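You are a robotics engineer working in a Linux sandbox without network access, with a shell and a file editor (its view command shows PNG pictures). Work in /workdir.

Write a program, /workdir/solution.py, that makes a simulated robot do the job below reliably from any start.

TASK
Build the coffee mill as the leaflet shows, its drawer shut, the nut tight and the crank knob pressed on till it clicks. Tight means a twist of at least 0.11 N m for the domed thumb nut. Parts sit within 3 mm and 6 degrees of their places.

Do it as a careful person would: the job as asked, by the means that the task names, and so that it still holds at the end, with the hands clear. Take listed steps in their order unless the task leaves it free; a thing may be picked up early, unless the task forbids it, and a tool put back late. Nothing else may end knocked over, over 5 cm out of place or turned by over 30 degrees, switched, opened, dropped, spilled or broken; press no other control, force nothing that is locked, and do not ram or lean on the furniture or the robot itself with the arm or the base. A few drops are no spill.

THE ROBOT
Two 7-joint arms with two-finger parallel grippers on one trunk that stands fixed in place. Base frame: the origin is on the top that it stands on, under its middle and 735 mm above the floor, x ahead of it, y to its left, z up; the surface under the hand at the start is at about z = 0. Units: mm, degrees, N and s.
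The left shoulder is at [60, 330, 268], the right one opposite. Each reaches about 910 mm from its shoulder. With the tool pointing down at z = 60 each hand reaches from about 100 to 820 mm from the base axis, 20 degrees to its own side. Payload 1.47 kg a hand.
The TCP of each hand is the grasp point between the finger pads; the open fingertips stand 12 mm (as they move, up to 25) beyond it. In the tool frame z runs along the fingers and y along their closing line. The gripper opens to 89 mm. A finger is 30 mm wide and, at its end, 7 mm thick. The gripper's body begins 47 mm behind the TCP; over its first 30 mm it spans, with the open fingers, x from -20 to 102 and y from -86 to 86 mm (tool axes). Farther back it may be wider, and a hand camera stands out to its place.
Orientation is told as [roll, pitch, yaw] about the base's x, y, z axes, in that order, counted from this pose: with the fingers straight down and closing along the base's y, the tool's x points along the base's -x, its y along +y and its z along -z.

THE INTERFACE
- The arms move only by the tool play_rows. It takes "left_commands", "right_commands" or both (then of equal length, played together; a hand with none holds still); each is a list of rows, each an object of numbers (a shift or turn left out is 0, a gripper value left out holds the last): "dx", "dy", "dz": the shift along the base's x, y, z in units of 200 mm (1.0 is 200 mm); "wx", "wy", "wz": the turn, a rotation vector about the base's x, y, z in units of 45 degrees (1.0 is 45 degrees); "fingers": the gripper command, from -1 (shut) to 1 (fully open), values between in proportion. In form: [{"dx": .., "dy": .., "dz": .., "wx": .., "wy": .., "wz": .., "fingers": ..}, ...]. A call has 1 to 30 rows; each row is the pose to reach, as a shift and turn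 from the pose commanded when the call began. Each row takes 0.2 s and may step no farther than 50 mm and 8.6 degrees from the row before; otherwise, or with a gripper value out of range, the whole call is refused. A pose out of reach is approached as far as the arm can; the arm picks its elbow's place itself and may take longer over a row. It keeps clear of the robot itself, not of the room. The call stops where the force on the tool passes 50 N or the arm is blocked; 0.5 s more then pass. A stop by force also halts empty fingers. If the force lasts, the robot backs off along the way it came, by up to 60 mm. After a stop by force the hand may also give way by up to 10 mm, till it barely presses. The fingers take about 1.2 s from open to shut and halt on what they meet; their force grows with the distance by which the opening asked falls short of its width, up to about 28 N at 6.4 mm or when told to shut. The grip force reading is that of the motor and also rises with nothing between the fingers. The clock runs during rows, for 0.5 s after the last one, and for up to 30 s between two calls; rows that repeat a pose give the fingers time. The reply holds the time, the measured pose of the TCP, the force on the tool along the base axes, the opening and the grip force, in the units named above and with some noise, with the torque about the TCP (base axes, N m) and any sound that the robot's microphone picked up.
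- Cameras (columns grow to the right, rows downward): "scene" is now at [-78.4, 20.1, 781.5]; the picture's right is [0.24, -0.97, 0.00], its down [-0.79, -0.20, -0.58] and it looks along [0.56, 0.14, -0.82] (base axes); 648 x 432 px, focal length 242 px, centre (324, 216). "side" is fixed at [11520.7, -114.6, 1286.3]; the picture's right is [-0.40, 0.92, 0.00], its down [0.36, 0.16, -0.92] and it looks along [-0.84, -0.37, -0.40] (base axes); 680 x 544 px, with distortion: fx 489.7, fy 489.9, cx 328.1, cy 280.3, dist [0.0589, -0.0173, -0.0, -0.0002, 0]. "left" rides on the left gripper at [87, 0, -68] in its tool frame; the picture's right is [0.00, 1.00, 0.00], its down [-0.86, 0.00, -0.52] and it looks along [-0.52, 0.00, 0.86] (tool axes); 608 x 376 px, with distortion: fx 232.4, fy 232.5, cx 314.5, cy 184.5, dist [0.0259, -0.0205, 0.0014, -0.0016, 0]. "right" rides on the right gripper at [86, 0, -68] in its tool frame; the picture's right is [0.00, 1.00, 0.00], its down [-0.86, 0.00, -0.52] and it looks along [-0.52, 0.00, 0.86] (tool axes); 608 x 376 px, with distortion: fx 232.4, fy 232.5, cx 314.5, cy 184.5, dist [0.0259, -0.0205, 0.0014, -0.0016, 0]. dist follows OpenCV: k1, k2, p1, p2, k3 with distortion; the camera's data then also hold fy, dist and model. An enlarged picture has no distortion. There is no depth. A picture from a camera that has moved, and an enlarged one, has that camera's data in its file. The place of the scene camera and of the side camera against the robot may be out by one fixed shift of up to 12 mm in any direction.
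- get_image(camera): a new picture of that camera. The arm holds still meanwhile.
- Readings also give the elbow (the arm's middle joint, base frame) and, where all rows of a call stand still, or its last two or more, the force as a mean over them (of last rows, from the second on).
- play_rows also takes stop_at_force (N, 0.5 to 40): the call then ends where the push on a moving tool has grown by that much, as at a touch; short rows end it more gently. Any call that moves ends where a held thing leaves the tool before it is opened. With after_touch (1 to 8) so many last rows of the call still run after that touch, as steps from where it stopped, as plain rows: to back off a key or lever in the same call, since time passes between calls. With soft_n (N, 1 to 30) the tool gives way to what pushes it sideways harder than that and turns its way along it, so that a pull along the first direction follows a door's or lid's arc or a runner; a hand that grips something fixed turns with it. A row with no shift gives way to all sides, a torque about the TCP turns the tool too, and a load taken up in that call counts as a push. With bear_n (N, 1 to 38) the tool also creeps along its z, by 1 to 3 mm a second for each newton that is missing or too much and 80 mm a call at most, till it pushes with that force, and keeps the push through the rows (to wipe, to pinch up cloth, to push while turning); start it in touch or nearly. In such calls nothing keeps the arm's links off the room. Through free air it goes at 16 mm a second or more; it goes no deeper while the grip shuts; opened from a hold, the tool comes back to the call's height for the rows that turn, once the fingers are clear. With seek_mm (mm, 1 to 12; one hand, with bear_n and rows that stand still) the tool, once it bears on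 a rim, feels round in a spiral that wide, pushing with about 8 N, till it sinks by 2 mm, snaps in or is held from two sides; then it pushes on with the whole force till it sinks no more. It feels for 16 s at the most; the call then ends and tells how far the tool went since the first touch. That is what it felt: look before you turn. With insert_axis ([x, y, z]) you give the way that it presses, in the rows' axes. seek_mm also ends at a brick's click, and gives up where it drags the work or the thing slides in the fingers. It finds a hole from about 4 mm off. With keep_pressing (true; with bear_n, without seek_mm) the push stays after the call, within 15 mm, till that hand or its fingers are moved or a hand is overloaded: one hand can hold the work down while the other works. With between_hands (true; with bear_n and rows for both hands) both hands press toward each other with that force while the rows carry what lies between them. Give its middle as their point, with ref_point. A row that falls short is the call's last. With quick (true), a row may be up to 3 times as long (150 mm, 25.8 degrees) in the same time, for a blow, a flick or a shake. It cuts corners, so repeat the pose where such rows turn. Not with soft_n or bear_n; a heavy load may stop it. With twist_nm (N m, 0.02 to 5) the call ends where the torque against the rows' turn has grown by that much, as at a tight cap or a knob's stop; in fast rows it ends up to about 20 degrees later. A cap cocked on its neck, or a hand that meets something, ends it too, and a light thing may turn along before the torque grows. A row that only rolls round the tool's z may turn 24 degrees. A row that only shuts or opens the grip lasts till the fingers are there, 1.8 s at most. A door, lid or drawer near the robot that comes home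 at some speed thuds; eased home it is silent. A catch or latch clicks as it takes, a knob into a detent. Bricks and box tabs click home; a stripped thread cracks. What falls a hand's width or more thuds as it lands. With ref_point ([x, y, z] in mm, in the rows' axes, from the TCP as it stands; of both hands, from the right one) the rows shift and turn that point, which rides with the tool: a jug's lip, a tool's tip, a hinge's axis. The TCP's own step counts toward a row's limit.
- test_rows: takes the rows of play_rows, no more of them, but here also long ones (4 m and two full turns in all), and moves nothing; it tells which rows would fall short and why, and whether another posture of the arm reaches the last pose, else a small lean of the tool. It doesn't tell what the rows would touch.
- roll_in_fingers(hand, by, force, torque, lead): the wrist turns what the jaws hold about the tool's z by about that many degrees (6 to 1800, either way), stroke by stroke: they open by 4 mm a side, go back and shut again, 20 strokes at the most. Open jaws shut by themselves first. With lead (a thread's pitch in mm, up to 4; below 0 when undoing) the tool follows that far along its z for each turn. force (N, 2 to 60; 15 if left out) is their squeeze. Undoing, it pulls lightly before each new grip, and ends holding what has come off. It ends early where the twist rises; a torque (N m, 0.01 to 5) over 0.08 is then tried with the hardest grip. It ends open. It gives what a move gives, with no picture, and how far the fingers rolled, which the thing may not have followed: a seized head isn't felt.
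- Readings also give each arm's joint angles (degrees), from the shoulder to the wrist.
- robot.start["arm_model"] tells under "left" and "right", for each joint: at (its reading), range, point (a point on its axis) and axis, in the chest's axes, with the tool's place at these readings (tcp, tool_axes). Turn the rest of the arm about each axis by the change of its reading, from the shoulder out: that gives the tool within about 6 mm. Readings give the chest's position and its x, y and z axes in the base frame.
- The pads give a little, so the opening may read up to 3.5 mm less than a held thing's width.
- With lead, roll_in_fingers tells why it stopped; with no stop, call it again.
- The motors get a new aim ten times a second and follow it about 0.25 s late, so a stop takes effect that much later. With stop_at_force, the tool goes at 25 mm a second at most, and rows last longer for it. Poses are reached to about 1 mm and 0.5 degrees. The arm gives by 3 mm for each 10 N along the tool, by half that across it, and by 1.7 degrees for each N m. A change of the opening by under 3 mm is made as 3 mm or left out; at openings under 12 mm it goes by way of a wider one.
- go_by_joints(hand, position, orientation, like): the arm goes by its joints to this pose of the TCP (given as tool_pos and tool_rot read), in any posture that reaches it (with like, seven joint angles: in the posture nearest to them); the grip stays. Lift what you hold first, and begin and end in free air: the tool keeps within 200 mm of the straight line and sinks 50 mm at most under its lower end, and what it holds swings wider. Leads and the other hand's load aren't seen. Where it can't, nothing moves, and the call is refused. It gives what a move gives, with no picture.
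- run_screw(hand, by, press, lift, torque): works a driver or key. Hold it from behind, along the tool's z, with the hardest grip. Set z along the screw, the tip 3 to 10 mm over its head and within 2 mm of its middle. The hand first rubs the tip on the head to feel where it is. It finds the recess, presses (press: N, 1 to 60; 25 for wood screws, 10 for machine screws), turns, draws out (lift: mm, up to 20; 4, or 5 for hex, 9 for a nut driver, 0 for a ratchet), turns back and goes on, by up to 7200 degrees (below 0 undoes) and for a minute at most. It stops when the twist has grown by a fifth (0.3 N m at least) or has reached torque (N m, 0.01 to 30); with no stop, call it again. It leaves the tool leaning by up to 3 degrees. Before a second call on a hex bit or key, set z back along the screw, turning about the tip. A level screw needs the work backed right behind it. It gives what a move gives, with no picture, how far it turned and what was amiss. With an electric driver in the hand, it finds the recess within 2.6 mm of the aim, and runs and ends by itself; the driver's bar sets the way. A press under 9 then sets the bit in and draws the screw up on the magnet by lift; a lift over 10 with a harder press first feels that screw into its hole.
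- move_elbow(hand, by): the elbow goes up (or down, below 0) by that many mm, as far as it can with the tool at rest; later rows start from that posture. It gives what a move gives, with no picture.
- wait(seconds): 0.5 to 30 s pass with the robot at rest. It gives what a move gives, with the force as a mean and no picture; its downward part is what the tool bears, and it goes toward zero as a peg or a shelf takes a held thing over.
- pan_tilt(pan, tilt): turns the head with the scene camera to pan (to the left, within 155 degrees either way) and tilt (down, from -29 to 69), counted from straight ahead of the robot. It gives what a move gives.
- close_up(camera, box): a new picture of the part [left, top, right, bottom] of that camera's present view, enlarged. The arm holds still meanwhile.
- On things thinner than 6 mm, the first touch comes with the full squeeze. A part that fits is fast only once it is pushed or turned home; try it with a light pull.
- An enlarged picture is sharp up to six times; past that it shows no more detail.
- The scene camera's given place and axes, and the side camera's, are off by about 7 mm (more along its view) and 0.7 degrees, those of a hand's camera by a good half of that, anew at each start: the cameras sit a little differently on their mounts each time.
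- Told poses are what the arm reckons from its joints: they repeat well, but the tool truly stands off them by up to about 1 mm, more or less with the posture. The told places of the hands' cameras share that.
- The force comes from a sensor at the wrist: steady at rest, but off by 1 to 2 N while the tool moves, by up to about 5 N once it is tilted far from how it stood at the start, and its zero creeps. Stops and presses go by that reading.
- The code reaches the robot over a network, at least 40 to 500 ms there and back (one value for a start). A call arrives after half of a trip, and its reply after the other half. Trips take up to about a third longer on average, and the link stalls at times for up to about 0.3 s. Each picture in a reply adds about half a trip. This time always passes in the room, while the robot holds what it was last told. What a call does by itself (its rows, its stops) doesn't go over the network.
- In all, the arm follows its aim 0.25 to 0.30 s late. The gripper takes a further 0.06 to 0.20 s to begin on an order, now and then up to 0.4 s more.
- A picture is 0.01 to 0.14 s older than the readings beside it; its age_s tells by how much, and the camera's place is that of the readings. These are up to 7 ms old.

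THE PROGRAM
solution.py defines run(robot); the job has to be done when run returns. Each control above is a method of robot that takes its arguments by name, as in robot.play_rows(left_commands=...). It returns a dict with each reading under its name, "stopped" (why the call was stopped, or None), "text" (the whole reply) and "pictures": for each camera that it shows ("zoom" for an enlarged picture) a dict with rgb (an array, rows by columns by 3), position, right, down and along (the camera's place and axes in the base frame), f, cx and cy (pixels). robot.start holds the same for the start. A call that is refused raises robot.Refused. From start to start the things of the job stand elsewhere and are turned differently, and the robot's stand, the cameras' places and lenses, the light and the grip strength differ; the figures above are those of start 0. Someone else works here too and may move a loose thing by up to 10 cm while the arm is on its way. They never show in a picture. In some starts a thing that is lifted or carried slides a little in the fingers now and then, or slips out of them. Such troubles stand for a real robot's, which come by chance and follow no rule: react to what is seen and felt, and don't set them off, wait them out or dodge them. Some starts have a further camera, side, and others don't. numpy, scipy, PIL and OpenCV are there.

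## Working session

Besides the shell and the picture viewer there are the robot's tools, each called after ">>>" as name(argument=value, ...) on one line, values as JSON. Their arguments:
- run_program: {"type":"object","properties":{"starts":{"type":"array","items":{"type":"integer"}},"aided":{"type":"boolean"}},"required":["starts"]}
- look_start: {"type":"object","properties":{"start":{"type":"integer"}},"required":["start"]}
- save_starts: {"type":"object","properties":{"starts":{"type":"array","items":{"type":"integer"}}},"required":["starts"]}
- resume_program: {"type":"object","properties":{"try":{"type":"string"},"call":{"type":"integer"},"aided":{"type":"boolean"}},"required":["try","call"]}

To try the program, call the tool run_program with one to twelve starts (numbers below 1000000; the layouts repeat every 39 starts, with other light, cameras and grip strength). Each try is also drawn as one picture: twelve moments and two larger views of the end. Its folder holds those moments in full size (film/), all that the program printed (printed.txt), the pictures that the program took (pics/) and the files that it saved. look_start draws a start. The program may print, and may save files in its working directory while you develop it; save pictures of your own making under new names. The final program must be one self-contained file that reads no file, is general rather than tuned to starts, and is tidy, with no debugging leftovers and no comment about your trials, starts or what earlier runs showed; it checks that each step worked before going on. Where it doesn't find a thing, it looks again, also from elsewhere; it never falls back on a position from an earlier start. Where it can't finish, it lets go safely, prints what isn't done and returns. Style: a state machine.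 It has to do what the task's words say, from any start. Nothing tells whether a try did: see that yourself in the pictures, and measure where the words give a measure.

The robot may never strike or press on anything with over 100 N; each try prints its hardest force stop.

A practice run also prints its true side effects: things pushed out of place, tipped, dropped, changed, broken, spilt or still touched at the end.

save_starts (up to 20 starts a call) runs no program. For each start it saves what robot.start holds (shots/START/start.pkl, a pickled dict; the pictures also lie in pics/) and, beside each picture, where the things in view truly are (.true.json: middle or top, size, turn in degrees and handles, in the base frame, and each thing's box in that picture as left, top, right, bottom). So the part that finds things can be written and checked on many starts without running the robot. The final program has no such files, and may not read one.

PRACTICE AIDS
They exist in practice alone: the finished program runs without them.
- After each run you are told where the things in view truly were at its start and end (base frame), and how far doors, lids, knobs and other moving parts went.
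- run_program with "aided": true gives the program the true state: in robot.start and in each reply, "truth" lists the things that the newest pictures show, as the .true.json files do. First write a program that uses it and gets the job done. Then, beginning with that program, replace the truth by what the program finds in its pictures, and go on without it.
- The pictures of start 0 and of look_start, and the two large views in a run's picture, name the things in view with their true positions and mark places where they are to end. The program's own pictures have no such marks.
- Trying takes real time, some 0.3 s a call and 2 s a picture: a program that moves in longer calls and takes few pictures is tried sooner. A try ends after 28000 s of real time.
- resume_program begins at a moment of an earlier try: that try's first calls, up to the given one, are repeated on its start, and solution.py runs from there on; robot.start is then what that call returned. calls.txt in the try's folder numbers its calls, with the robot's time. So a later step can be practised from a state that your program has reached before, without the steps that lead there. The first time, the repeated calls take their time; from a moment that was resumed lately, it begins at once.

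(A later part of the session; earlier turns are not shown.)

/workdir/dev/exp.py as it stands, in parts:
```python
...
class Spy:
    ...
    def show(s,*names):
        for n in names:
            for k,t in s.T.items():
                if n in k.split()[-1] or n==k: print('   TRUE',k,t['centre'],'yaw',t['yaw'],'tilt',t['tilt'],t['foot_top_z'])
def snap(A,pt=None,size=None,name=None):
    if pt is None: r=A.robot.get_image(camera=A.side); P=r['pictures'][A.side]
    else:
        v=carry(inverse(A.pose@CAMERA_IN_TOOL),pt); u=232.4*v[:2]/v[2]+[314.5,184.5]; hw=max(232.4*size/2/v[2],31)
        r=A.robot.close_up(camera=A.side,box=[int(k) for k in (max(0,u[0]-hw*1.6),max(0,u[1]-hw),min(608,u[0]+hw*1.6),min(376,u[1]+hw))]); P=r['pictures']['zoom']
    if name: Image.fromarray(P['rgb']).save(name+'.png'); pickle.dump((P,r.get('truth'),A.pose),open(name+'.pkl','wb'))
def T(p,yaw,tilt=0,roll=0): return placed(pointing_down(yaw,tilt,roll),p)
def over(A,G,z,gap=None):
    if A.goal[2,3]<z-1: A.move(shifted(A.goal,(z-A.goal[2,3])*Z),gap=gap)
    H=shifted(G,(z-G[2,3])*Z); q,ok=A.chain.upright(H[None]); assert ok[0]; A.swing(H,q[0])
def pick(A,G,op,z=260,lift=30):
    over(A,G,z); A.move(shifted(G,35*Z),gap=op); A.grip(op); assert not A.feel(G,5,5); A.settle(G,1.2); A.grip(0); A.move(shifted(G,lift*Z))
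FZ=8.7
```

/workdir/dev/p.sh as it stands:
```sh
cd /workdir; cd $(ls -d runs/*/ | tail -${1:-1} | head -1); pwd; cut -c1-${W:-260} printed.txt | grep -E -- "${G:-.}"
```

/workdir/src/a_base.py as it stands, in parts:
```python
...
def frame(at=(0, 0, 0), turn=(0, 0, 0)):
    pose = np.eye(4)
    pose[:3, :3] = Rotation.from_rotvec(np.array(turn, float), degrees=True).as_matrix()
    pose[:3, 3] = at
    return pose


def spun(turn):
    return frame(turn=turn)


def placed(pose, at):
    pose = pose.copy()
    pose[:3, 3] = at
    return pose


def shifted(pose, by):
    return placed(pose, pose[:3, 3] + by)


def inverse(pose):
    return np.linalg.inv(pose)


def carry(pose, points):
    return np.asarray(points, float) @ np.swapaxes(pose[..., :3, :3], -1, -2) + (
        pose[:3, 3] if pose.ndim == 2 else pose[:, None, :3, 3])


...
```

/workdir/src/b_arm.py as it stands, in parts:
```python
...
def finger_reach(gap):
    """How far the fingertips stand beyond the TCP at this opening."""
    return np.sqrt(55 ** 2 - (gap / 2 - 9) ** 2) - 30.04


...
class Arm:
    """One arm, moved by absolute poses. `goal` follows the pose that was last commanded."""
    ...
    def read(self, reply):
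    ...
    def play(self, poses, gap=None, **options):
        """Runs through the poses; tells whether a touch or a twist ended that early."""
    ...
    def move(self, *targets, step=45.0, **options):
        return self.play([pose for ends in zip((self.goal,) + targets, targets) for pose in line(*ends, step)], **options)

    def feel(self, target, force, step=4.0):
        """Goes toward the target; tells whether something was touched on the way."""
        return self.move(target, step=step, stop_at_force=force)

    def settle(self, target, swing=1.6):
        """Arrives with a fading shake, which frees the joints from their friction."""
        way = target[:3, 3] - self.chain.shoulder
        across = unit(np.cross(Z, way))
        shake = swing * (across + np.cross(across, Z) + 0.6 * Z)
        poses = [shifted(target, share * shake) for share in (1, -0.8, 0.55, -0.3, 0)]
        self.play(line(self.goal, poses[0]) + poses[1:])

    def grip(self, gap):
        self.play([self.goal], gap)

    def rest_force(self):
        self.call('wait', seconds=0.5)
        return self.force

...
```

```bash
cd /workdir; cp solution.py dev/e023.py; cat > solution.py <<'EOF'
exec(open('/workdir/dev/exp.py').read())
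def run(robot):
    S=Spy(robot); A=Arm(S,'left'); B=Arm(S,'right'); C=np.array([555.5,152.1,FZ])
    def state():
        S.T.clear(); snap(B); print('   ',*[f"{k.split()[-1]} {S.T[k]['yaw']} {S.T[k]['tilt']} z{S.T[k]['centre'][2]} |" for k in ('domed thumb nut','mill spindle','mill crank') if k in S.T])
    def roll(a,lead=1,**kw):
        G=A.goal; n=int(abs(a)/kw.pop('per',20))+1
        rows=[shifted(placed(spun(a*(i+1)/n*Z)@G,G[:3,3]),lead*a*(i+1)/n/360*Z) for i in range(n)]
        for i in range(0,n,7): A.play(rows[i:i+7],**kw)
    roll(300,0); A.grip(0); state()
    roll(-175); state()
    for k in range(16):
        roll(-6); state()
        if abs(A.moment[2])>0.04: break
    print('back')
    for k in range(6): roll(6); state()
    print('on')
    for k in range(2): roll(-4); state()
    print('press')
    A.move(shifted(A.goal,-2.5*Z)); A.rest_force()
    for k in range(12):
        roll(-5); state()
        if abs(A.moment[2])>0.12: break
    A.move(shifted(A.goal,2.5*Z))
    A.grip(36); A.move(shifted(A.goal,70*Z)); state(); B.grip(50); B.move(B.goal@frame([0,0,-70])); state()
    B.move(shifted(B.goal,[-50,-120,60]))
    print('--- knob')
    k=S.T['mill crank']; pin=np.array(k['centre'])+carry(spun(k['yaw']*Z),[38.9,0,0])+[0.3,-0.4,0]; print(pin)
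    K=frame([483.8,295.5,20.5],177.1*Z)@spun(77.4*Y)@frame([0,0,-18]); c=carry(K,[0,0,22])
    G=T(c+(finger_reach(27)-9)*Z,177.1); pick(A,G,50,300,40)
    g=inverse(K)@G
    c=[frame([pin[0],pin[1],203],a*Z)@g for a in range(0,360,15)]; c=[p for p in c if p[1,2]<-0.9]; P=c[len(c)//2]
    over(A,shifted(P,[0,60,0]),P[2,3]+70); A.move(shifted(P,12*Z)); A.settle(A.goal); snap(A,[476,152,208],70,'knob_over')
    S.tag='down'; A.feel(shifted(P,-20*Z),3,2); A.grip(45); snap(A,[476,152,208],70,'knob_rel'); S.show('knob','crank'); A.move(A.goal@frame([0,0,-70]))
    Q=T([pin[0],pin[1]+8,199],270,90)@spun(90*Z)
    if Q[0,0]>0: Q=Q@spun(180*Z)
    A.move(Q@frame([0,0,-70]),gap=70); assert not A.feel(Q,4,5); snap(A,[476,152,198],90,'sq0'); S.show('knob','crank')
    for gap in (50,47,44,41,38,0):
        A.grip(gap); print([l for l in A.text.split('\n') if 'left_grasp' in l]); snap(A,[476,152,198],90,'sq_%d'%gap); S.show('knob','crank')
    A.grip(70); A.move(Q@frame([0,0,-70])); snap(A,name='end'); S.show('knob','crank','spindle','case','nut','lid','hopper')
EOF
```

```text
(no output)
```

>>> resume_program(try="021_start0", call=211, aided=true)

```text
start 0: the program ran to its end; ended at 634 s after 87 calls; force stops 0; side effects: none; picture: runs/024_start0/film.png
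truly, at the start (base frame, mm): grounds drawer middle [578.0, 355.0, 34.0], turned -90.0 degrees; mill spindle middle [715.0, 108.0, 73.0], turned 180.0 degrees; cone burr middle [745.0, 62.0, 22.0], turned -176.0 degrees; ring burr middle [863.0, 302.0, 24.0], turned -93.0 degrees; bean hopper middle [385.0, 108.0, 31.0], turned 180.0 degrees; copper hopper lid middle [244.0, 122.0, 21.0], turned -94.0 degrees; setting ring middle [183.0, 219.0, 13.0], turned 13.0 degrees; mill crank middle [228.0, 336.0, 22.0], turned 139.0 degrees; domed thumb nut middle [657.0, 290.0, 19.0], turned 46.0 degrees; wooden crank knob middle [484.0, 296.0, 21.0], turned -92.0 degrees; coffee mill leaflet middle [555.0, -63.0, 142.0], turned 180.0 degrees; inlaid mill case middle [555.0, 152.0, 58.0], turned 180.0 degrees; coffee mill board middle [555.0, 108.0, 14.0], turned 180.0 degrees
truly, at the end (base frame, mm): grounds drawer middle [555.0, 171.0, 44.0], turned -180.0 degrees; ring burr middle [865.0, 301.0, 24.0], turned -105.0 degrees; bean hopper middle [555.0, 153.0, 129.0], turned 180.0 degrees; copper hopper lid middle [555.0, 152.0, 157.0], turned -94.0 degrees; setting ring middle [555.0, 152.0, 173.0], turned 15.0 degrees; mill crank middle [516.0, 153.0, 191.0], turned 179.0 degrees; domed thumb nut middle [554.0, 152.0, 196.0], turned 53.0 degrees; wooden crank knob middle [476.0, 154.0, 204.0], turned -5.0 degrees; inlaid mill case middle [555.0, 152.0, 58.0], turned -180.0 degrees; coffee mill board middle [555.0, 108.0, 14.0], turned 180.0 degrees; coffee mill leaflet middle [555.0, -63.0, 142.0], turned 180.0 degrees
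177.0, 204.0]
73 264s l play_  t 608.9 [477.5, 160.8, 199.8] [-90.1, -0.1, -0.2] F [-0.7, 1.4, 0.2] M [0.0, -0.01, 0.12] gap 49.9 
['left_grasp_force: 0.0']
   TRUE wooden crank knob [477.0, 154.0, 204.0] yaw -6.0 tilt 1 [186.0, 223.0]
   TRUE mill crank [516.0, 153.0, 191.0] yaw 179.0 tilt 1 [177.0, 204.0]
75 267s l play_  t 611.3 [477.5, 160.8, 199.8] [-90.1, -0.1, -0.2] F [-0.8, 1.5, 0.2] M [0.01, -0.02, 0.12] gap 46.8 
['left_grasp_force: 0.0']
   TRUE wooden crank knob [477.0, 154.0, 204.0] yaw -6.0 tilt 1 [186.0, 223.0]
   TRUE mill crank [516.0, 153.0, 191.0] yaw 179.0 tilt 1 [177.0, 204.0]
77 272s l play_  t 613.7 [477.5, 160.8, 199.8] [-90.0, -0.1, -0.2] F [-0.8, 1.6, 0.2] M [0.03, -0.03, 0.13] gap 45.2 
['left_grasp_force: 2.0']
   TRUE wooden crank knob [477.0, 154.0, 204.0] yaw -6.0 tilt 1 [186.0, 223.0]
   TRUE mill crank [516.0, 153.0, 191.0] yaw 179.0 tilt 1 [177.0, 204.0]
79 283s l play_  t 616.1 [477.5, 160.9, 199.7] [-89.9, -0.2, -0.1] F [-0.9, 1.4, 0.3] M [0.03, -0.03, 0.12] gap 44.9 
['left_grasp_force: 8.4']
   TRUE wooden crank knob [477.0, 154.0, 204.0] yaw -6.0 tilt 1 [186.0, 222.0]
   TRUE mill crank [516.0, 153.0, 191.0] yaw 179.0 tilt 1 [177.0, 204.0]
81 306s l play_  t 622.8 [477.6, 161.0, 199.6] [-89.9, -0.1, -0.1] F [-0.7, 1.6, -0.3] M [0.06, -0.01, 0.14] gap 43.7  heard: snap
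['left_grasp_force: 13.8']
   TRUE wooden crank knob [477.0, 154.0, 204.0] yaw -5.0 tilt 0 [186.0, 222.0]
   TRUE mill crank [516.0, 153.0, 191.0] yaw 179.0 tilt 0 [177.0, 204.0]
83 325s l play_  t 629.4 [477.5, 161.0, 199.5] [-89.9, -0.1, -0.1] F [-0.9, 1.4, 0.2] M [0.04, -0.01, 0.13] gap 43.7 
['left_grasp_force: 27.4']
   TRUE wooden crank knob [477.0, 154.0, 204.0] yaw -5.0 tilt 0 [185.0, 222.0]
   TRUE mill crank [516.0, 153.0, 191.0] yaw 179.0 tilt 0 [177.0, 204.0]
85 330s l play_  t 631.8 [477.5, 161.0, 199.5] [-89.9, -0.1, -0.1] F [-0.8, 1.5, 0.4] M [0.03, -0.02, 0.13] gap 69.4 
86 332s l play_  t 633.1 [477.1, 231.4, 199.7] [-89.8, -0.1, -0.1] F [-1.1, 1.4, 0.5] M [0.07, -0.02, 0.16] gap 69.4 
   TRUE wooden crank knob [476.0, 154.0, 204.0] yaw -5.0 tilt 0 [185.0, 222.0]
   TRUE mill crank [516.0, 153.0, 191.0] yaw 179.0 tilt 0 [177.0, 204.0]
   TRUE inlaid mill case [555.0, 152.0, 58.0] yaw -180.0 tilt 0 [9.0, 107.0]
   TRUE domed thumb nut [554.0, 152.0, 196.0] yaw 53.0 tilt 0 [186.0, 206.0]
   TRUE copper hopper lid [555.0, 152.0, 157.0] yaw -94.0 tilt 0 [145.0, 169.0]
   TRUE bean hopper [555.0, 153.0, 129.0] yaw 180.0 tilt 0 [107.0, 151.0]
```

```bash
cd /workdir; W=200 bash dev/p.sh | sed -e 's/ play_ //' -e 's/ t [0-9.]* / /'
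```

```text
/workdir/runs/024_start0
1 10s l [555.3, 152.1, 213.0] [-0.1, -0.8, 130.0] F [0.3, 0.1, 0.4] M [-0.03, 0.04, 0.0] gap 33.9 
2 12s l [555.0, 152.2, 212.6] [0.0, -1.0, -98.5] F [0.0, -0.2, -0.1] M [0.01, -0.01, 0.0] gap 33.9 
3 14s l [554.7, 152.3, 213.1] [-0.1, -0.9, -61.1] F [0.0, 0.1, 0.0] M [-0.02, 0.0, 0.0] gap 33.9 
4 18s l [554.7, 152.2, 213.2] [-0.1, -1.0, -61.1] F [-0.1, 0.1, 0.2] M [-0.02, -0.02, 0.0] gap 22.6 
    nut -114.0 0 z196.0 | crank 179.0 2 z190.0 |
6 32s l [554.6, 152.1, 212.8] [-0.1, -0.7, 162.6] F [0.1, -0.3, 0.1] M [0.02, -0.01, 0.01] gap 22.6 
7 37s l [554.6, 152.1, 212.7] [-0.3, -0.7, 123.6] F [0.0, -0.2, 0.0] M [0.0, -0.02, 0.0] gap 22.6 
    nut 71.0 0 z196.0 | crank 178.0 0 z191.0 |
9 45s l [554.8, 152.1, 212.7] [-0.2, -0.8, 117.8] F [0.0, 0.0, 0.0] M [0.0, -0.04, 0.01] gap 22.6 
    nut 65.0 0 z196.0 | crank 178.0 0 z191.0 |
11 52s l [554.8, 152.2, 212.7] [-0.2, -0.8, 111.8] F [-0.1, 0.0, 0.2] M [0.0, -0.01, -0.01] gap 22.6 
    nut 59.0 0 z196.0 | crank 178.0 0 z191.0 |
13 60s l [554.8, 152.0, 212.7] [-0.3, -0.8, 106.2] F [-0.1, -0.2, 0.1] M [0.02, -0.02, 0.07] gap 22.6 
    nut 53.0 0 z196.0 | crank 178.0 0 z191.0 |
back
15 71s l [554.8, 152.2, 212.7] [-0.1, -0.8, 111.8] F [-0.2, 0.1, 0.1] M [0.0, -0.02, -0.04] gap 22.6 
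    nut 59.0 0 z196.0 | crank -177.0 0 z191.0 |
17 80s l [554.7, 152.2, 212.7] [-0.2, -0.9, 117.9] F [-0.3, 0.2, 0.1] M [-0.01, -0.02, 0.0] gap 22.6 
    nut 65.0 0 z196.0 | crank -178.0 0 z191.0 |
19 87s l [554.8, 152.1, 212.7] [-0.1, -0.9, 123.8] F [-1.1, 1.1, 0.6] M [0.0, -0.01, -0.03] gap 22.6 
    nut 71.0 0 z196.0 | crank -178.0 0 z191.0 |
21 95s l [554.8, 151.9, 212.7] [-0.2, -0.9, 129.8] F [-0.3, 0.0, 0.2] M [0.01, 0.0, 0.0] gap 22.6 
    nut 77.0 0 z196.0 | crank -178.0 0 z191.0 |
23 103s l [554.6, 152.0, 212.7] [-0.2, -0.8, 135.8] F [-0.2, 0.2, 0.2] M [0.01, 0.02, -0.02] gap 22.6 
    nut 83.0 0 z196.0 | crank -178.0 0 z191.0 |
25 111s l [554.6, 152.0, 212.7] [-0.1, -0.8, 141.8] F [-0.3, 0.1, 0.0] M [-0.01, -0.01, -0.01] gap 22.6 
    nut 89.0 0 z196.0 | crank -178.0 0 z191.0 |
on
27 118s l [554.7, 152.0, 212.7] [-0.2, -0.7, 137.9] F [0.0, -0.1, 0.1] M [0.01, -0.04, -0.01] gap 22.6 
    nut 85.0 0 z196.0 | crank 178.0 0 z191.0 |
29 125s l [554.8, 152.0, 212.7] [-0.2, -0.7, 134.0] F [0.1, -0.1, 0.1] M [0.01, 0.01, 0.0] gap 22.6 
    nut 81.0 0 z196.0 | crank 178.0 0 z191.0 |
press
31 132s l [555.1, 151.9, 212.7] [-0.2, -0.7, 134.1] F [-1.3, 0.5, 4.6] M [0.02, 0.12, 0.0] gap 22.6 
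32 138s l wait  [555.2, 151.9, 212.7] [-0.2, -0.7, 134.1] F [-1.2, 0.4, 4.6] M [0.01, 0.12, -0.01] gap 22.6 
33 143s l [555.5, 151.8, 212.7] [-0.2, -0.7, 129.0] F [-1.6, 0.6, 4.9] M [0.01, 0.14, 0.01] gap 22.6 
    nut 76.0 0 z196.0 | crank 178.0 0 z191.0 |
35 151s l [556.0, 151.9, 212.8] [0.0, -0.7, 124.0] F [-0.9, 0.9, 5.0] M [0.01, 0.02, 0.01] gap 22.6 
    nut 71.0 0 z196.0 | crank 178.0 0 z191.0 |
37 158s l [555.5, 151.7, 212.8] [-0.3, -0.6, 118.9] F [-0.6, 0.7, 4.4] M [0.05, 0.04, 0.01] gap 22.6 
    nut 66.0 0 z196.0 | crank 178.0 0 z191.0 |
39 165s l [555.3, 151.8, 212.7] [-0.3, -0.5, 113.9] F [-0.5, 0.6, 4.3] M [0.03, 0.02, 0.03] gap 22.6 
    nut 61.0 0 z196.0 | crank 178.0 0 z191.0 |
41 176s l [555.8, 151.5, 212.7] [-0.2, -0.7, 108.9] F [0.2, -0.3, 3.8] M [0.0, -0.03, 0.1] gap 22.6 
    nut 55.0 0 z196.0 | crank 177.0 0 z191.0 |
43 185s l [555.4, 151.3, 212.7] [-0.3, -0.5, 104.2] F [0.7, -0.2, 3.2] M [0.05, -0.1, 0.14] gap 22.6 
    nut 51.0 1 z196.0 | crank 177.0 1 z191.0 |
45 195s l [554.6, 151.7, 212.7] [-0.1, -0.4, 104.1] F [1.9, -1.6, -0.1] M [-0.06, -0.17, 0.13] gap 22.6 
46 201s l [554.7, 151.7, 212.4] [-0.1, -0.8, 103.8] F [0.1, -0.1, 0.1] M [0.0, 0.02, 0.01] gap 35.5 
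47 202s l [554.9, 151.8, 282.2] [-0.1, -0.8, 103.8] F [0.1, 0.0, -0.4] M [-0.01, 0.01, -0.01] gap 35.5 
    nut 53.0 0 z196.0 | crank 179.0 0 z191.0 |
49 205s r [468.4, 151.7, 181.5] [0.1, -61.9, 0.0] F [-0.2, 0.0, 0.3] M [-0.16, 0.02, 0.09] gap 49.9 
50 206s r [406.3, 151.4, 213.8] [0.1, -61.9, 0.0] F [-0.2, -0.1, 0.3] M [-0.16, 0.02, 0.09] gap 49.9 
    nut 53.0 0 z196.0 | crank 179.0 0 z191.0 |
52 209s r [357.0, 31.8, 274.5] [0.2, -61.9, 0.1] F [0.0, 0.0, 0.2] M [-0.16, 0.03, 0.08] gap 49.9 
--- knob
[477.41 153.28 191.  ]
53 210s l [555.1, 151.9, 299.6] [-0.1, -0.8, 103.8] F [0.1, 0.0, -0.2] M [-0.01, 0.01, 0.0] gap 35.5 
54 212s l go_by  [479.5, 296.2, 300.4] [0.2, -0.1, 177.2] F [0.3, -0.2, 0.2] M [0.01, 0.05, 0.0] gap 35.5 
55 214s l [479.7, 295.8, 72.1] [0.0, -0.2, 177.1] F [0.5, -0.4, -0.3] M [0.07, 0.09, -0.01] gap 49.5 
56 215s l [479.5, 295.5, 72.3] [0.0, -0.1, 177.0] F [0.1, -0.1, -0.1] M [-0.01, 0.02, -0.01] gap 49.5 
57 217s l [480.1, 295.5, 37.3] [0.0, -0.1, 177.0] F [0.3, 0.0, 0.2] M [-0.01, 0.05, 0.0] gap 49.5 
58 219s l [480.1, 295.4, 37.4] [0.0, -0.1, 177.1] F [0.2, -0.1, -0.1] M [0.0, 0.02, 0.0] gap 49.5 
59 221s l [480.0, 295.4, 37.4] [0.0, -0.1, 177.1] F [0.2, 0.0, 0.0] M [0.0, 0.03, 0.01] gap 26.5 
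60 223s l [479.4, 295.7, 77.2] [0.0, -0.1, 177.0] F [-0.1, 0.0, -0.2] M [-0.01, -0.01, 0.0] gap 26.5 
61 225s l [480.0, 295.9, 298.0] [0.0, -0.2, 177.0] F [0.0, -0.2, -0.5] M [0.03, 0.01, 0.0] gap 26.5 
62 229s l go_by  [477.3, 228.5, 298.4] [-0.3, -77.3, -89.7] F [-0.4, 1.2, -0.2] M [-0.05, -0.05, 0.08] gap 26.5 
63 231s l [477.3, 168.6, 240.7] [0.2, -77.4, -90.1] F [-0.3, 1.7, 0.5] M [0.03, -0.02, 0.05] gap 26.5 
64 233s l [477.6, 168.9, 240.4] [-0.2, -77.3, -89.8] F [-0.5, 1.3, 0.1] M [-0.03, -0.03, 0.08] gap 26.5 
66 247s ldown [477.2, 168.3, 212.3] [-0.2, -77.3, -89.8] F [-0.7, 1.4, 0.5] M [-0.02, -0.04, 0.09] gap 26.5 TOUCH
67 250s l [477.2, 168.2, 212.3] [-0.2, -77.3, -89.8] F [-0.5, 1.4, 0.2] M [-0.04, -0.03, 0.09] gap 44.9 
   TRUE wooden crank knob [477.0, 154.0, 204.0] yaw -6.0 tilt 1 [186.0, 223.0]
   TRUE mill crank [516.0, 153.0, 191.0] yaw 179.0 tilt 1 [177.0, 204.0]
69 254s l [477.5, 236.1, 228.1] [-0.2, -77.3, -89.8] F [-0.5, 1.4, 0.4] M [-0.01, -0.03, 0.08] gap 44.9 
70 258s l [477.7, 230.9, 199.4] [-90.1, -0.1, -0.2] F [-0.8, 1.3, 0.3] M [0.04, -0.01, 0.13] gap 69.8 
71 262s l [477.4, 160.5, 199.8] [-90.1, -0.1, -0.2] F [-0.8, 1.3, 0.2] M [0.02, -0.02, 0.12] gap 69.8 
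   TRUE wooden crank knob [477.0, 154.0, 204.0] yaw -6.0 tilt 1 [186.0, 223.0]
   TRUE mill crank [516.0, 153.0, 191.0] yaw 179.0 tilt 1 [177.0, 204.0]
73 264s l [477.5, 160.8, 199.8] [-90.1, -0.1, -0.2] F [-0.7, 1.4, 0.2] M [0.0, -0.01, 0.12] gap 49.9 
['left_grasp_force: 0.0']
   TRUE wooden crank knob [477.0, 154.0, 204.0] yaw -6.0 tilt 1 [186.0, 223.0]
   TRUE mill crank [516.0, 153.0, 191.0] yaw 179.0 tilt 1 [177.0, 204.0]
75 267s l [477.5, 160.8, 199.8] [-90.1, -0.1, -0.2] F [-0.8, 1.5, 0.2] M [0.01, -0.02, 0.12] gap 46.8 
['left_grasp_force: 0.0']
   TRUE wooden crank knob [477.0, 154.0, 204.0] yaw -6.0 tilt 1 [186.0, 223.0]
   TRUE mill crank [516.0, 153.0, 191.0] yaw 179.0 tilt 1 [177.0, 204.0]
77 272s l [477.5, 160.8, 199.8] [-90.0, -0.1, -0.2] F [-0.8, 1.6, 0.2] M [0.03, -0.03, 0.13] gap 45.2 
['left_grasp_force: 2.0']
   TRUE wooden crank knob [477.0, 154.0, 204.0] yaw -6.0 tilt 1 [186.0, 223.0]
   TRUE mill crank [516.0, 153.0, 191.0] yaw 179.0 tilt 1 [177.0, 204.0]
79 283s l [477.5, 160.9, 199.7] [-89.9, -0.2, -0.1] F [-0.9, 1.4, 0.3] M [0.03, -0.03, 0.12] gap 44.9 
['left_grasp_force: 8.4']
   TRUE wooden crank knob [477.0, 154.0, 204.0] yaw -6.0 tilt 1 [186.0, 222.0]
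   TRUE mill crank [516.0, 153.0, 191.0] yaw 179.0 tilt 1 [177.0, 204.0]
81 306s l [477.6, 161.0, 199.6] [-89.9, -0.1, -0.1] F [-0.7, 1.6, -0.3] M [0.06, -0.01, 0.14] gap 43.7  heard: snap
['left_grasp_force: 13.8']
   TRUE wooden crank knob [477.0, 154.0, 204.0] yaw -5.0 tilt 0 [186.0, 222.0]
   TRUE mill crank [516.0, 153.0, 191.0] yaw 179.0 tilt 0 [177.0, 204.0]
83 325s l [477.5, 161.0, 199.5] [-89.9, -0.1, -0.1] F [-0.9, 1.4, 0.2] M [0.04, -0.01, 0.13] gap 43.7 
['left_grasp_force: 27.4']
   TRUE wooden crank knob [477.0, 154.0, 204.0] yaw -5.0 tilt 0 [185.0, 222.0]
   TRUE mill crank [516.0, 153.0, 191.0] yaw 179.0 tilt 0 [177.0, 204.0]
85 330s l [477.5, 161.0, 199.5] [-89.9, -0.1, -0.1] F [-0.8, 1.5, 0.4] M [0.03, -0.02, 0.13] gap 69.4 
86 332s l [477.1, 231.4, 199.7] [-89.8, -0.1, -0.1] F [-1.1, 1.4, 0.5] M [0.07, -0.02, 0.16] gap 69.4 
   TRUE wooden crank knob [476.0, 154.0, 204.0] yaw -5.0 tilt 0 [185.0, 222.0]
   TRUE mill crank [516.0, 153.0, 191.0] yaw 179.0 tilt 0 [177.0, 204.0]
   TRUE inlaid mill case [555.0, 152.0, 58.0] yaw -180.0 tilt 0 [9.0, 107.0]
   TRUE domed thumb nut [554.0, 152.0, 196.0] yaw 53.0 tilt 0 [186.0, 206.0]
   TRUE copper hopper lid [555.0, 152.0, 157.0] yaw -94.0 tilt 0 [145.0, 169.0]
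   TRUE bean hopper [555.0, 153.0, 129.0] yaw 180.0 tilt 0 [107.0, 151.0]
```

```bash
cd /workdir; ls; ls src dev runs; cat src/a_base.py; cat src/b_arm.py
```

```text
dev
pics
runs
shots
solution.py
src
start0
tools_truth.py
dev:
__pycache__
e014.py
e018.py
e020.py
e021.py
e022.py
e023.py
exp.py
lib.py
meas1.py
meas2.py
meas3.py
meas4.py
mont.py
p.sh
par.pkl
par2.pkl
vis0.py

runs:
003_start3
004_start0
005_start0
006_start0
007_start0
008_start0
009_start0
010_start0
011_start0
012_start0
013_start0
014_start0
015_start0
016_start0
017_start0
018_start0
019_start0
020_start0
021_start0
022_start0
023_start0
024_start0

src:
a_base.py
b_arm.py
"""Builds the coffee mill of the leaflet with one arm, its hand camera and the head camera."""
import itertools
from dataclasses import dataclass, field

import cv2
import numpy as np
from scipy import ndimage
from scipy.spatial.transform import Rotation

# ---------------------------------------------------------------- poses (4 x 4, mm and degrees)

X, Y, Z = np.eye(3)
TOOL_DOWN = np.diag([-1.0, 1.0, -1.0, 1.0])


class Trouble(Exception):
    """A step did not work; the state machine looks again and decides what to do."""


class Slipped(Trouble):
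    """The held part has left the fingers."""


def frame(at=(0, 0, 0), turn=(0, 0, 0)):
    pose = np.eye(4)
    pose[:3, :3] = Rotation.from_rotvec(np.array(turn, float), degrees=True).as_matrix()
    pose[:3, 3] = at
    return pose


def spun(turn):
    return frame(turn=turn)


def placed(pose, at):
    pose = pose.copy()
    pose[:3, 3] = at
    return pose


def shifted(pose, by):
    return placed(pose, pose[:3, 3] + by)


def inverse(pose):
    return np.linalg.inv(pose)


def carry(pose, points):
    return np.asarray(points, float) @ np.swapaxes(pose[..., :3, :3], -1, -2) + (
        pose[:3, 3] if pose.ndim == 2 else pose[:, None, :3, 3])


def turn_between(start, end):
    return Rotation.from_matrix(end[..., :3, :3] @ np.swapaxes(start[..., :3, :3], -1, -2)).as_rotvec(degrees=True)


def blend(start, end, share):
    turned = spun(share * turn_between(start, end)) @ start
    return placed(turned, start[:3, 3] + share * (end[:3, 3] - start[:3, 3]))


def norm(vectors):
    return np.linalg.norm(vectors, axis=-1)


def unit(vectors):
    return vectors / (norm(vectors)[..., None] + 1e-12)


def heading(vector):
    return np.degrees(np.arctan2(vector[..., 1], vector[..., 0]))


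def wrapped(angle, period=360):
    return (angle + period / 2) % period - period / 2


def lean(pose):
    return np.degrees(np.arccos(np.clip(pose[2, 2], -1, 1)))


def pointing_down(yaw, tilt=0.0, roll=0.0):
    """Tool axes. A positive tilt lowers the hand camera, a roll lowers one finger."""
    return spun(yaw * Z) @ spun(-tilt * Y) @ spun(roll * X) @ TOOL_DOWN


def line(start, end, step=45.0, turn_step=8.0):
    count = int(max(norm(end[:3, 3] - start[:3, 3]) / step, norm(turn_between(start, end)) / turn_step)) + 1
    return [blend(start, end, (i + 1) / count) for i in range(count)]


# ---------------------------------------------------------------- the arm

FULL_GAP = 89.0
CAMERA_IN_TOOL = np.array([[0, -0.8565, -0.5162, 86.7], [1, 0, 0, 0], [0, -0.5162, 0.8565, -68], [0, 0, 0, 1]])


def finger_reach(gap):
    """How far the fingertips stand beyond the TCP at this opening."""
    return np.sqrt(55 ** 2 - (gap / 2 - 9) ** 2) - 30.04


class Chain:
    """Kinematics of one arm, for many postures at once."""

    def __init__(self, model, chest):
        self.zero = np.array(model['at'])
        self.limits = np.array(model['range']).T
        self.points = np.array(model['point']) + chest
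        self.axes = unit(np.array(model['axis']))
        self.tool = frame(np.array(model['tcp']) + chest, Rotation.from_matrix(
            np.array(model['tool_axes']).T).as_rotvec(degrees=True))
        self.shoulder = self.points[0]

    def forward(self, joints):
        """Tool poses, and a point on and the direction of each joint's axis."""
        moved = np.tile(np.eye(4), (len(joints), 1, 1))
        points, axes = [], []
        for point, axis, angle in zip(self.points, self.axes, np.radians(joints - self.zero).T):
            points.append(moved[:, :3, :3] @ point + moved[:, :3, 3])
            axes.append(moved[:, :3, :3] @ axis)
            cross = np.cross(np.eye(3), axis)
            link = np.tile(np.eye(4), (len(joints), 1, 1))
            link[:, :3, :3] += np.sin(angle)[:, None, None] * cross + (1 - np.cos(angle))[:, None, None] * (cross @ cross)
            link[:, :3, 3] = point - link[:, :3, :3] @ point
            moved = moved @ link
        return moved @ self.tool, np.stack(points, 1), np.stack(axes, 1)

    def solve(self, targets, joints, rounds=30):
        """Joint angles near the given ones, with the elbow's swing kept, and whether they reach the targets."""
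        joints = np.array(joints, float)
        for _ in range(rounds):
            tools, points, axes = self.forward(joints)
            miss = np.hstack([targets[:, :3, 3] - tools[:, :3, 3], 3.5 * turn_between(tools, targets)])
            if np.abs(miss).max() < 0.05:
                break
            rates = np.concatenate([np.cross(axes, tools[:, None, :3, 3] - points), 200 * axes], 2)
            rates[:, 2] = 0
            pull = np.linalg.solve(np.swapaxes(rates, 1, 2) @ rates + 30 * np.eye(6), miss[..., None])
            change = np.degrees(rates @ pull)[..., 0]
            joints += change * np.minimum(1, 25 / (np.abs(change).max(1, keepdims=True) + 1e-9))
            joints[:, :6] = np.clip(joints[:, :6], *self.limits[:, :6])
        return joints, np.abs(miss).max(1) < 0.5

    def upright(self, targets):
        """The postures with the elbow up and the wrist unflipped."""
        joints = np.tile([0.0, 10, 0, 100, 0, 70, 0], (len(targets), 1))
        wrist = targets[:, :3, 3] - 247 * targets[:, :3, 2] - self.shoulder
        joints[:, 0] = heading(wrist) * self.axes[0, 2]
        tools, _, axes = self.forward(joints)
        joints[:, 6] = (turn_between(tools, targets) * axes[:, 6]).sum(1)
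        joints, reached = self.solve(targets, joints)
        joints[:, 6] = wrapped(joints[:, 6])
        return joints, reached

    def slack(self, joints):
        """Degrees left to the nearest joint limit or to a stretched elbow or wrist."""
        to_limit = np.minimum(joints - self.limits[0], self.limits[1] - joints).min(1)
        return np.minimum(to_limit, np.minimum(joints[:, 3] - 22, joints[:, 5] - 2))


class Arm:
    """One arm, moved by absolute poses. `goal` follows the pose that was last commanded."""

    def __init__(self, robot, side):
        self.robot, self.side = robot, side
        self.chain = Chain(robot.start['arm_model'][side], np.array(robot.start['chest position']))
        self.read(robot.start)
        self.goal = self.pose

    def read(self, reply):
        angles = Rotation.from_euler('xyz', reply[self.side + '_tool_rot'], degrees=True)
        self.pose = frame(reply[self.side + '_tool_pos'], angles.as_rotvec(degrees=True)) @ TOOL_DOWN
        self.joints = np.array(reply[self.side + '_joint angles'])
        self.force = np.array(reply[self.side + '_force'])
        self.moment = np.array(reply[self.side + '_moment'])
        self.gap = reply[self.side + '_finger_gap']
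        self.text = reply['text']

    def call(self, control, **arguments):
        try:
            reply = getattr(self.robot, control)(**arguments)
        except self.robot.Refused as refusal:
            raise Trouble(f'{control} was refused: {refusal}')
        self.read(reply)
        return reply['stopped'] or ''

    def give_up_goal(self, reason):
        self.goal = self.pose
        raise (Slipped if 'left the tool' in reason else Trouble)(reason)

    def play(self, poses, gap=None, **options):
        """Runs through the poses; tells whether a touch or a twist ended that early."""
        for first in range(0, len(poses), 30):
            batch, rows = poses[first:first + 30], []
            for pose in batch:
                values = np.r_[(pose[:3, 3] - self.goal[:3, 3]) / 200, turn_between(self.goal, pose) / 45]
                rows.append(dict(zip(('dx', 'dy', 'dz', 'wx', 'wy', 'wz'), values.tolist())))
                if gap is not None:
                    rows[-1]['fingers'] = float(np.clip(2 * gap / FULL_GAP - 1, -1, 1))
            stopped = self.call('play_rows', **{self.side + '_commands': rows}, **options)
            if 'as much as was asked' in stopped:
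                way = [pose for ends in zip([self.goal] + batch, batch) for pose in line(*ends, 0.2, 0.2)]
                self.goal = min(way, key=self.distance_to)
                return True
            if stopped:
                self.give_up_goal(stopped)
            yielding = 'soft_n' in options or 'bear_n' in options
            self.goal = self.pose if yielding else batch[-1]
            if 'out of reach' in self.text and self.distance_to(self.goal) > 3:
                self.give_up_goal('a pose was out of reach')
        return False

    def distance_to(self, pose):
        return norm(pose[:3, 3] - self.pose[:3, 3]) + norm(turn_between(self.pose, pose))

    def move(self, *targets, step=45.0, **options):
        return self.play([pose for ends in zip((self.goal,) + targets, targets) for pose in line(*ends, step)], **options)

    def feel(self, target, force, step=4.0):
        """Goes toward the target; tells whether something was touched on the way."""
        return self.move(target, step=step, stop_at_force=force)

    def settle(self, target, swing=1.6):
        """Arrives with a fading shake, which frees the joints from their friction."""
        way = target[:3, 3] - self.chain.shoulder
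        across = unit(np.cross(Z, way))
        shake = swing * (across + np.cross(across, Z) + 0.6 * Z)
        poses = [shifted(target, share * shake) for share in (1, -0.8, 0.55, -0.3, 0)]
        self.play(line(self.goal, poses[0]) + poses[1:])

    def grip(self, gap):
        self.play([self.goal], gap)

    def rest_force(self):
        self.call('wait', seconds=0.5)
        return self.force

    def swing(self, target, joints):
        angles = Rotation.from_matrix((target @ TOOL_DOWN)[:3, :3]).as_euler('xyz', degrees=True)
        stopped = self.call('go_by_joints', hand=self.side, position=target[:3, 3].tolist(),
                            orientation=angles.tolist(), like=joints.tolist())
        if stopped or self.distance_to(target) > 5:
            self.give_up_goal(stopped or 'a pose was out of reach')
        self.goal = target
```

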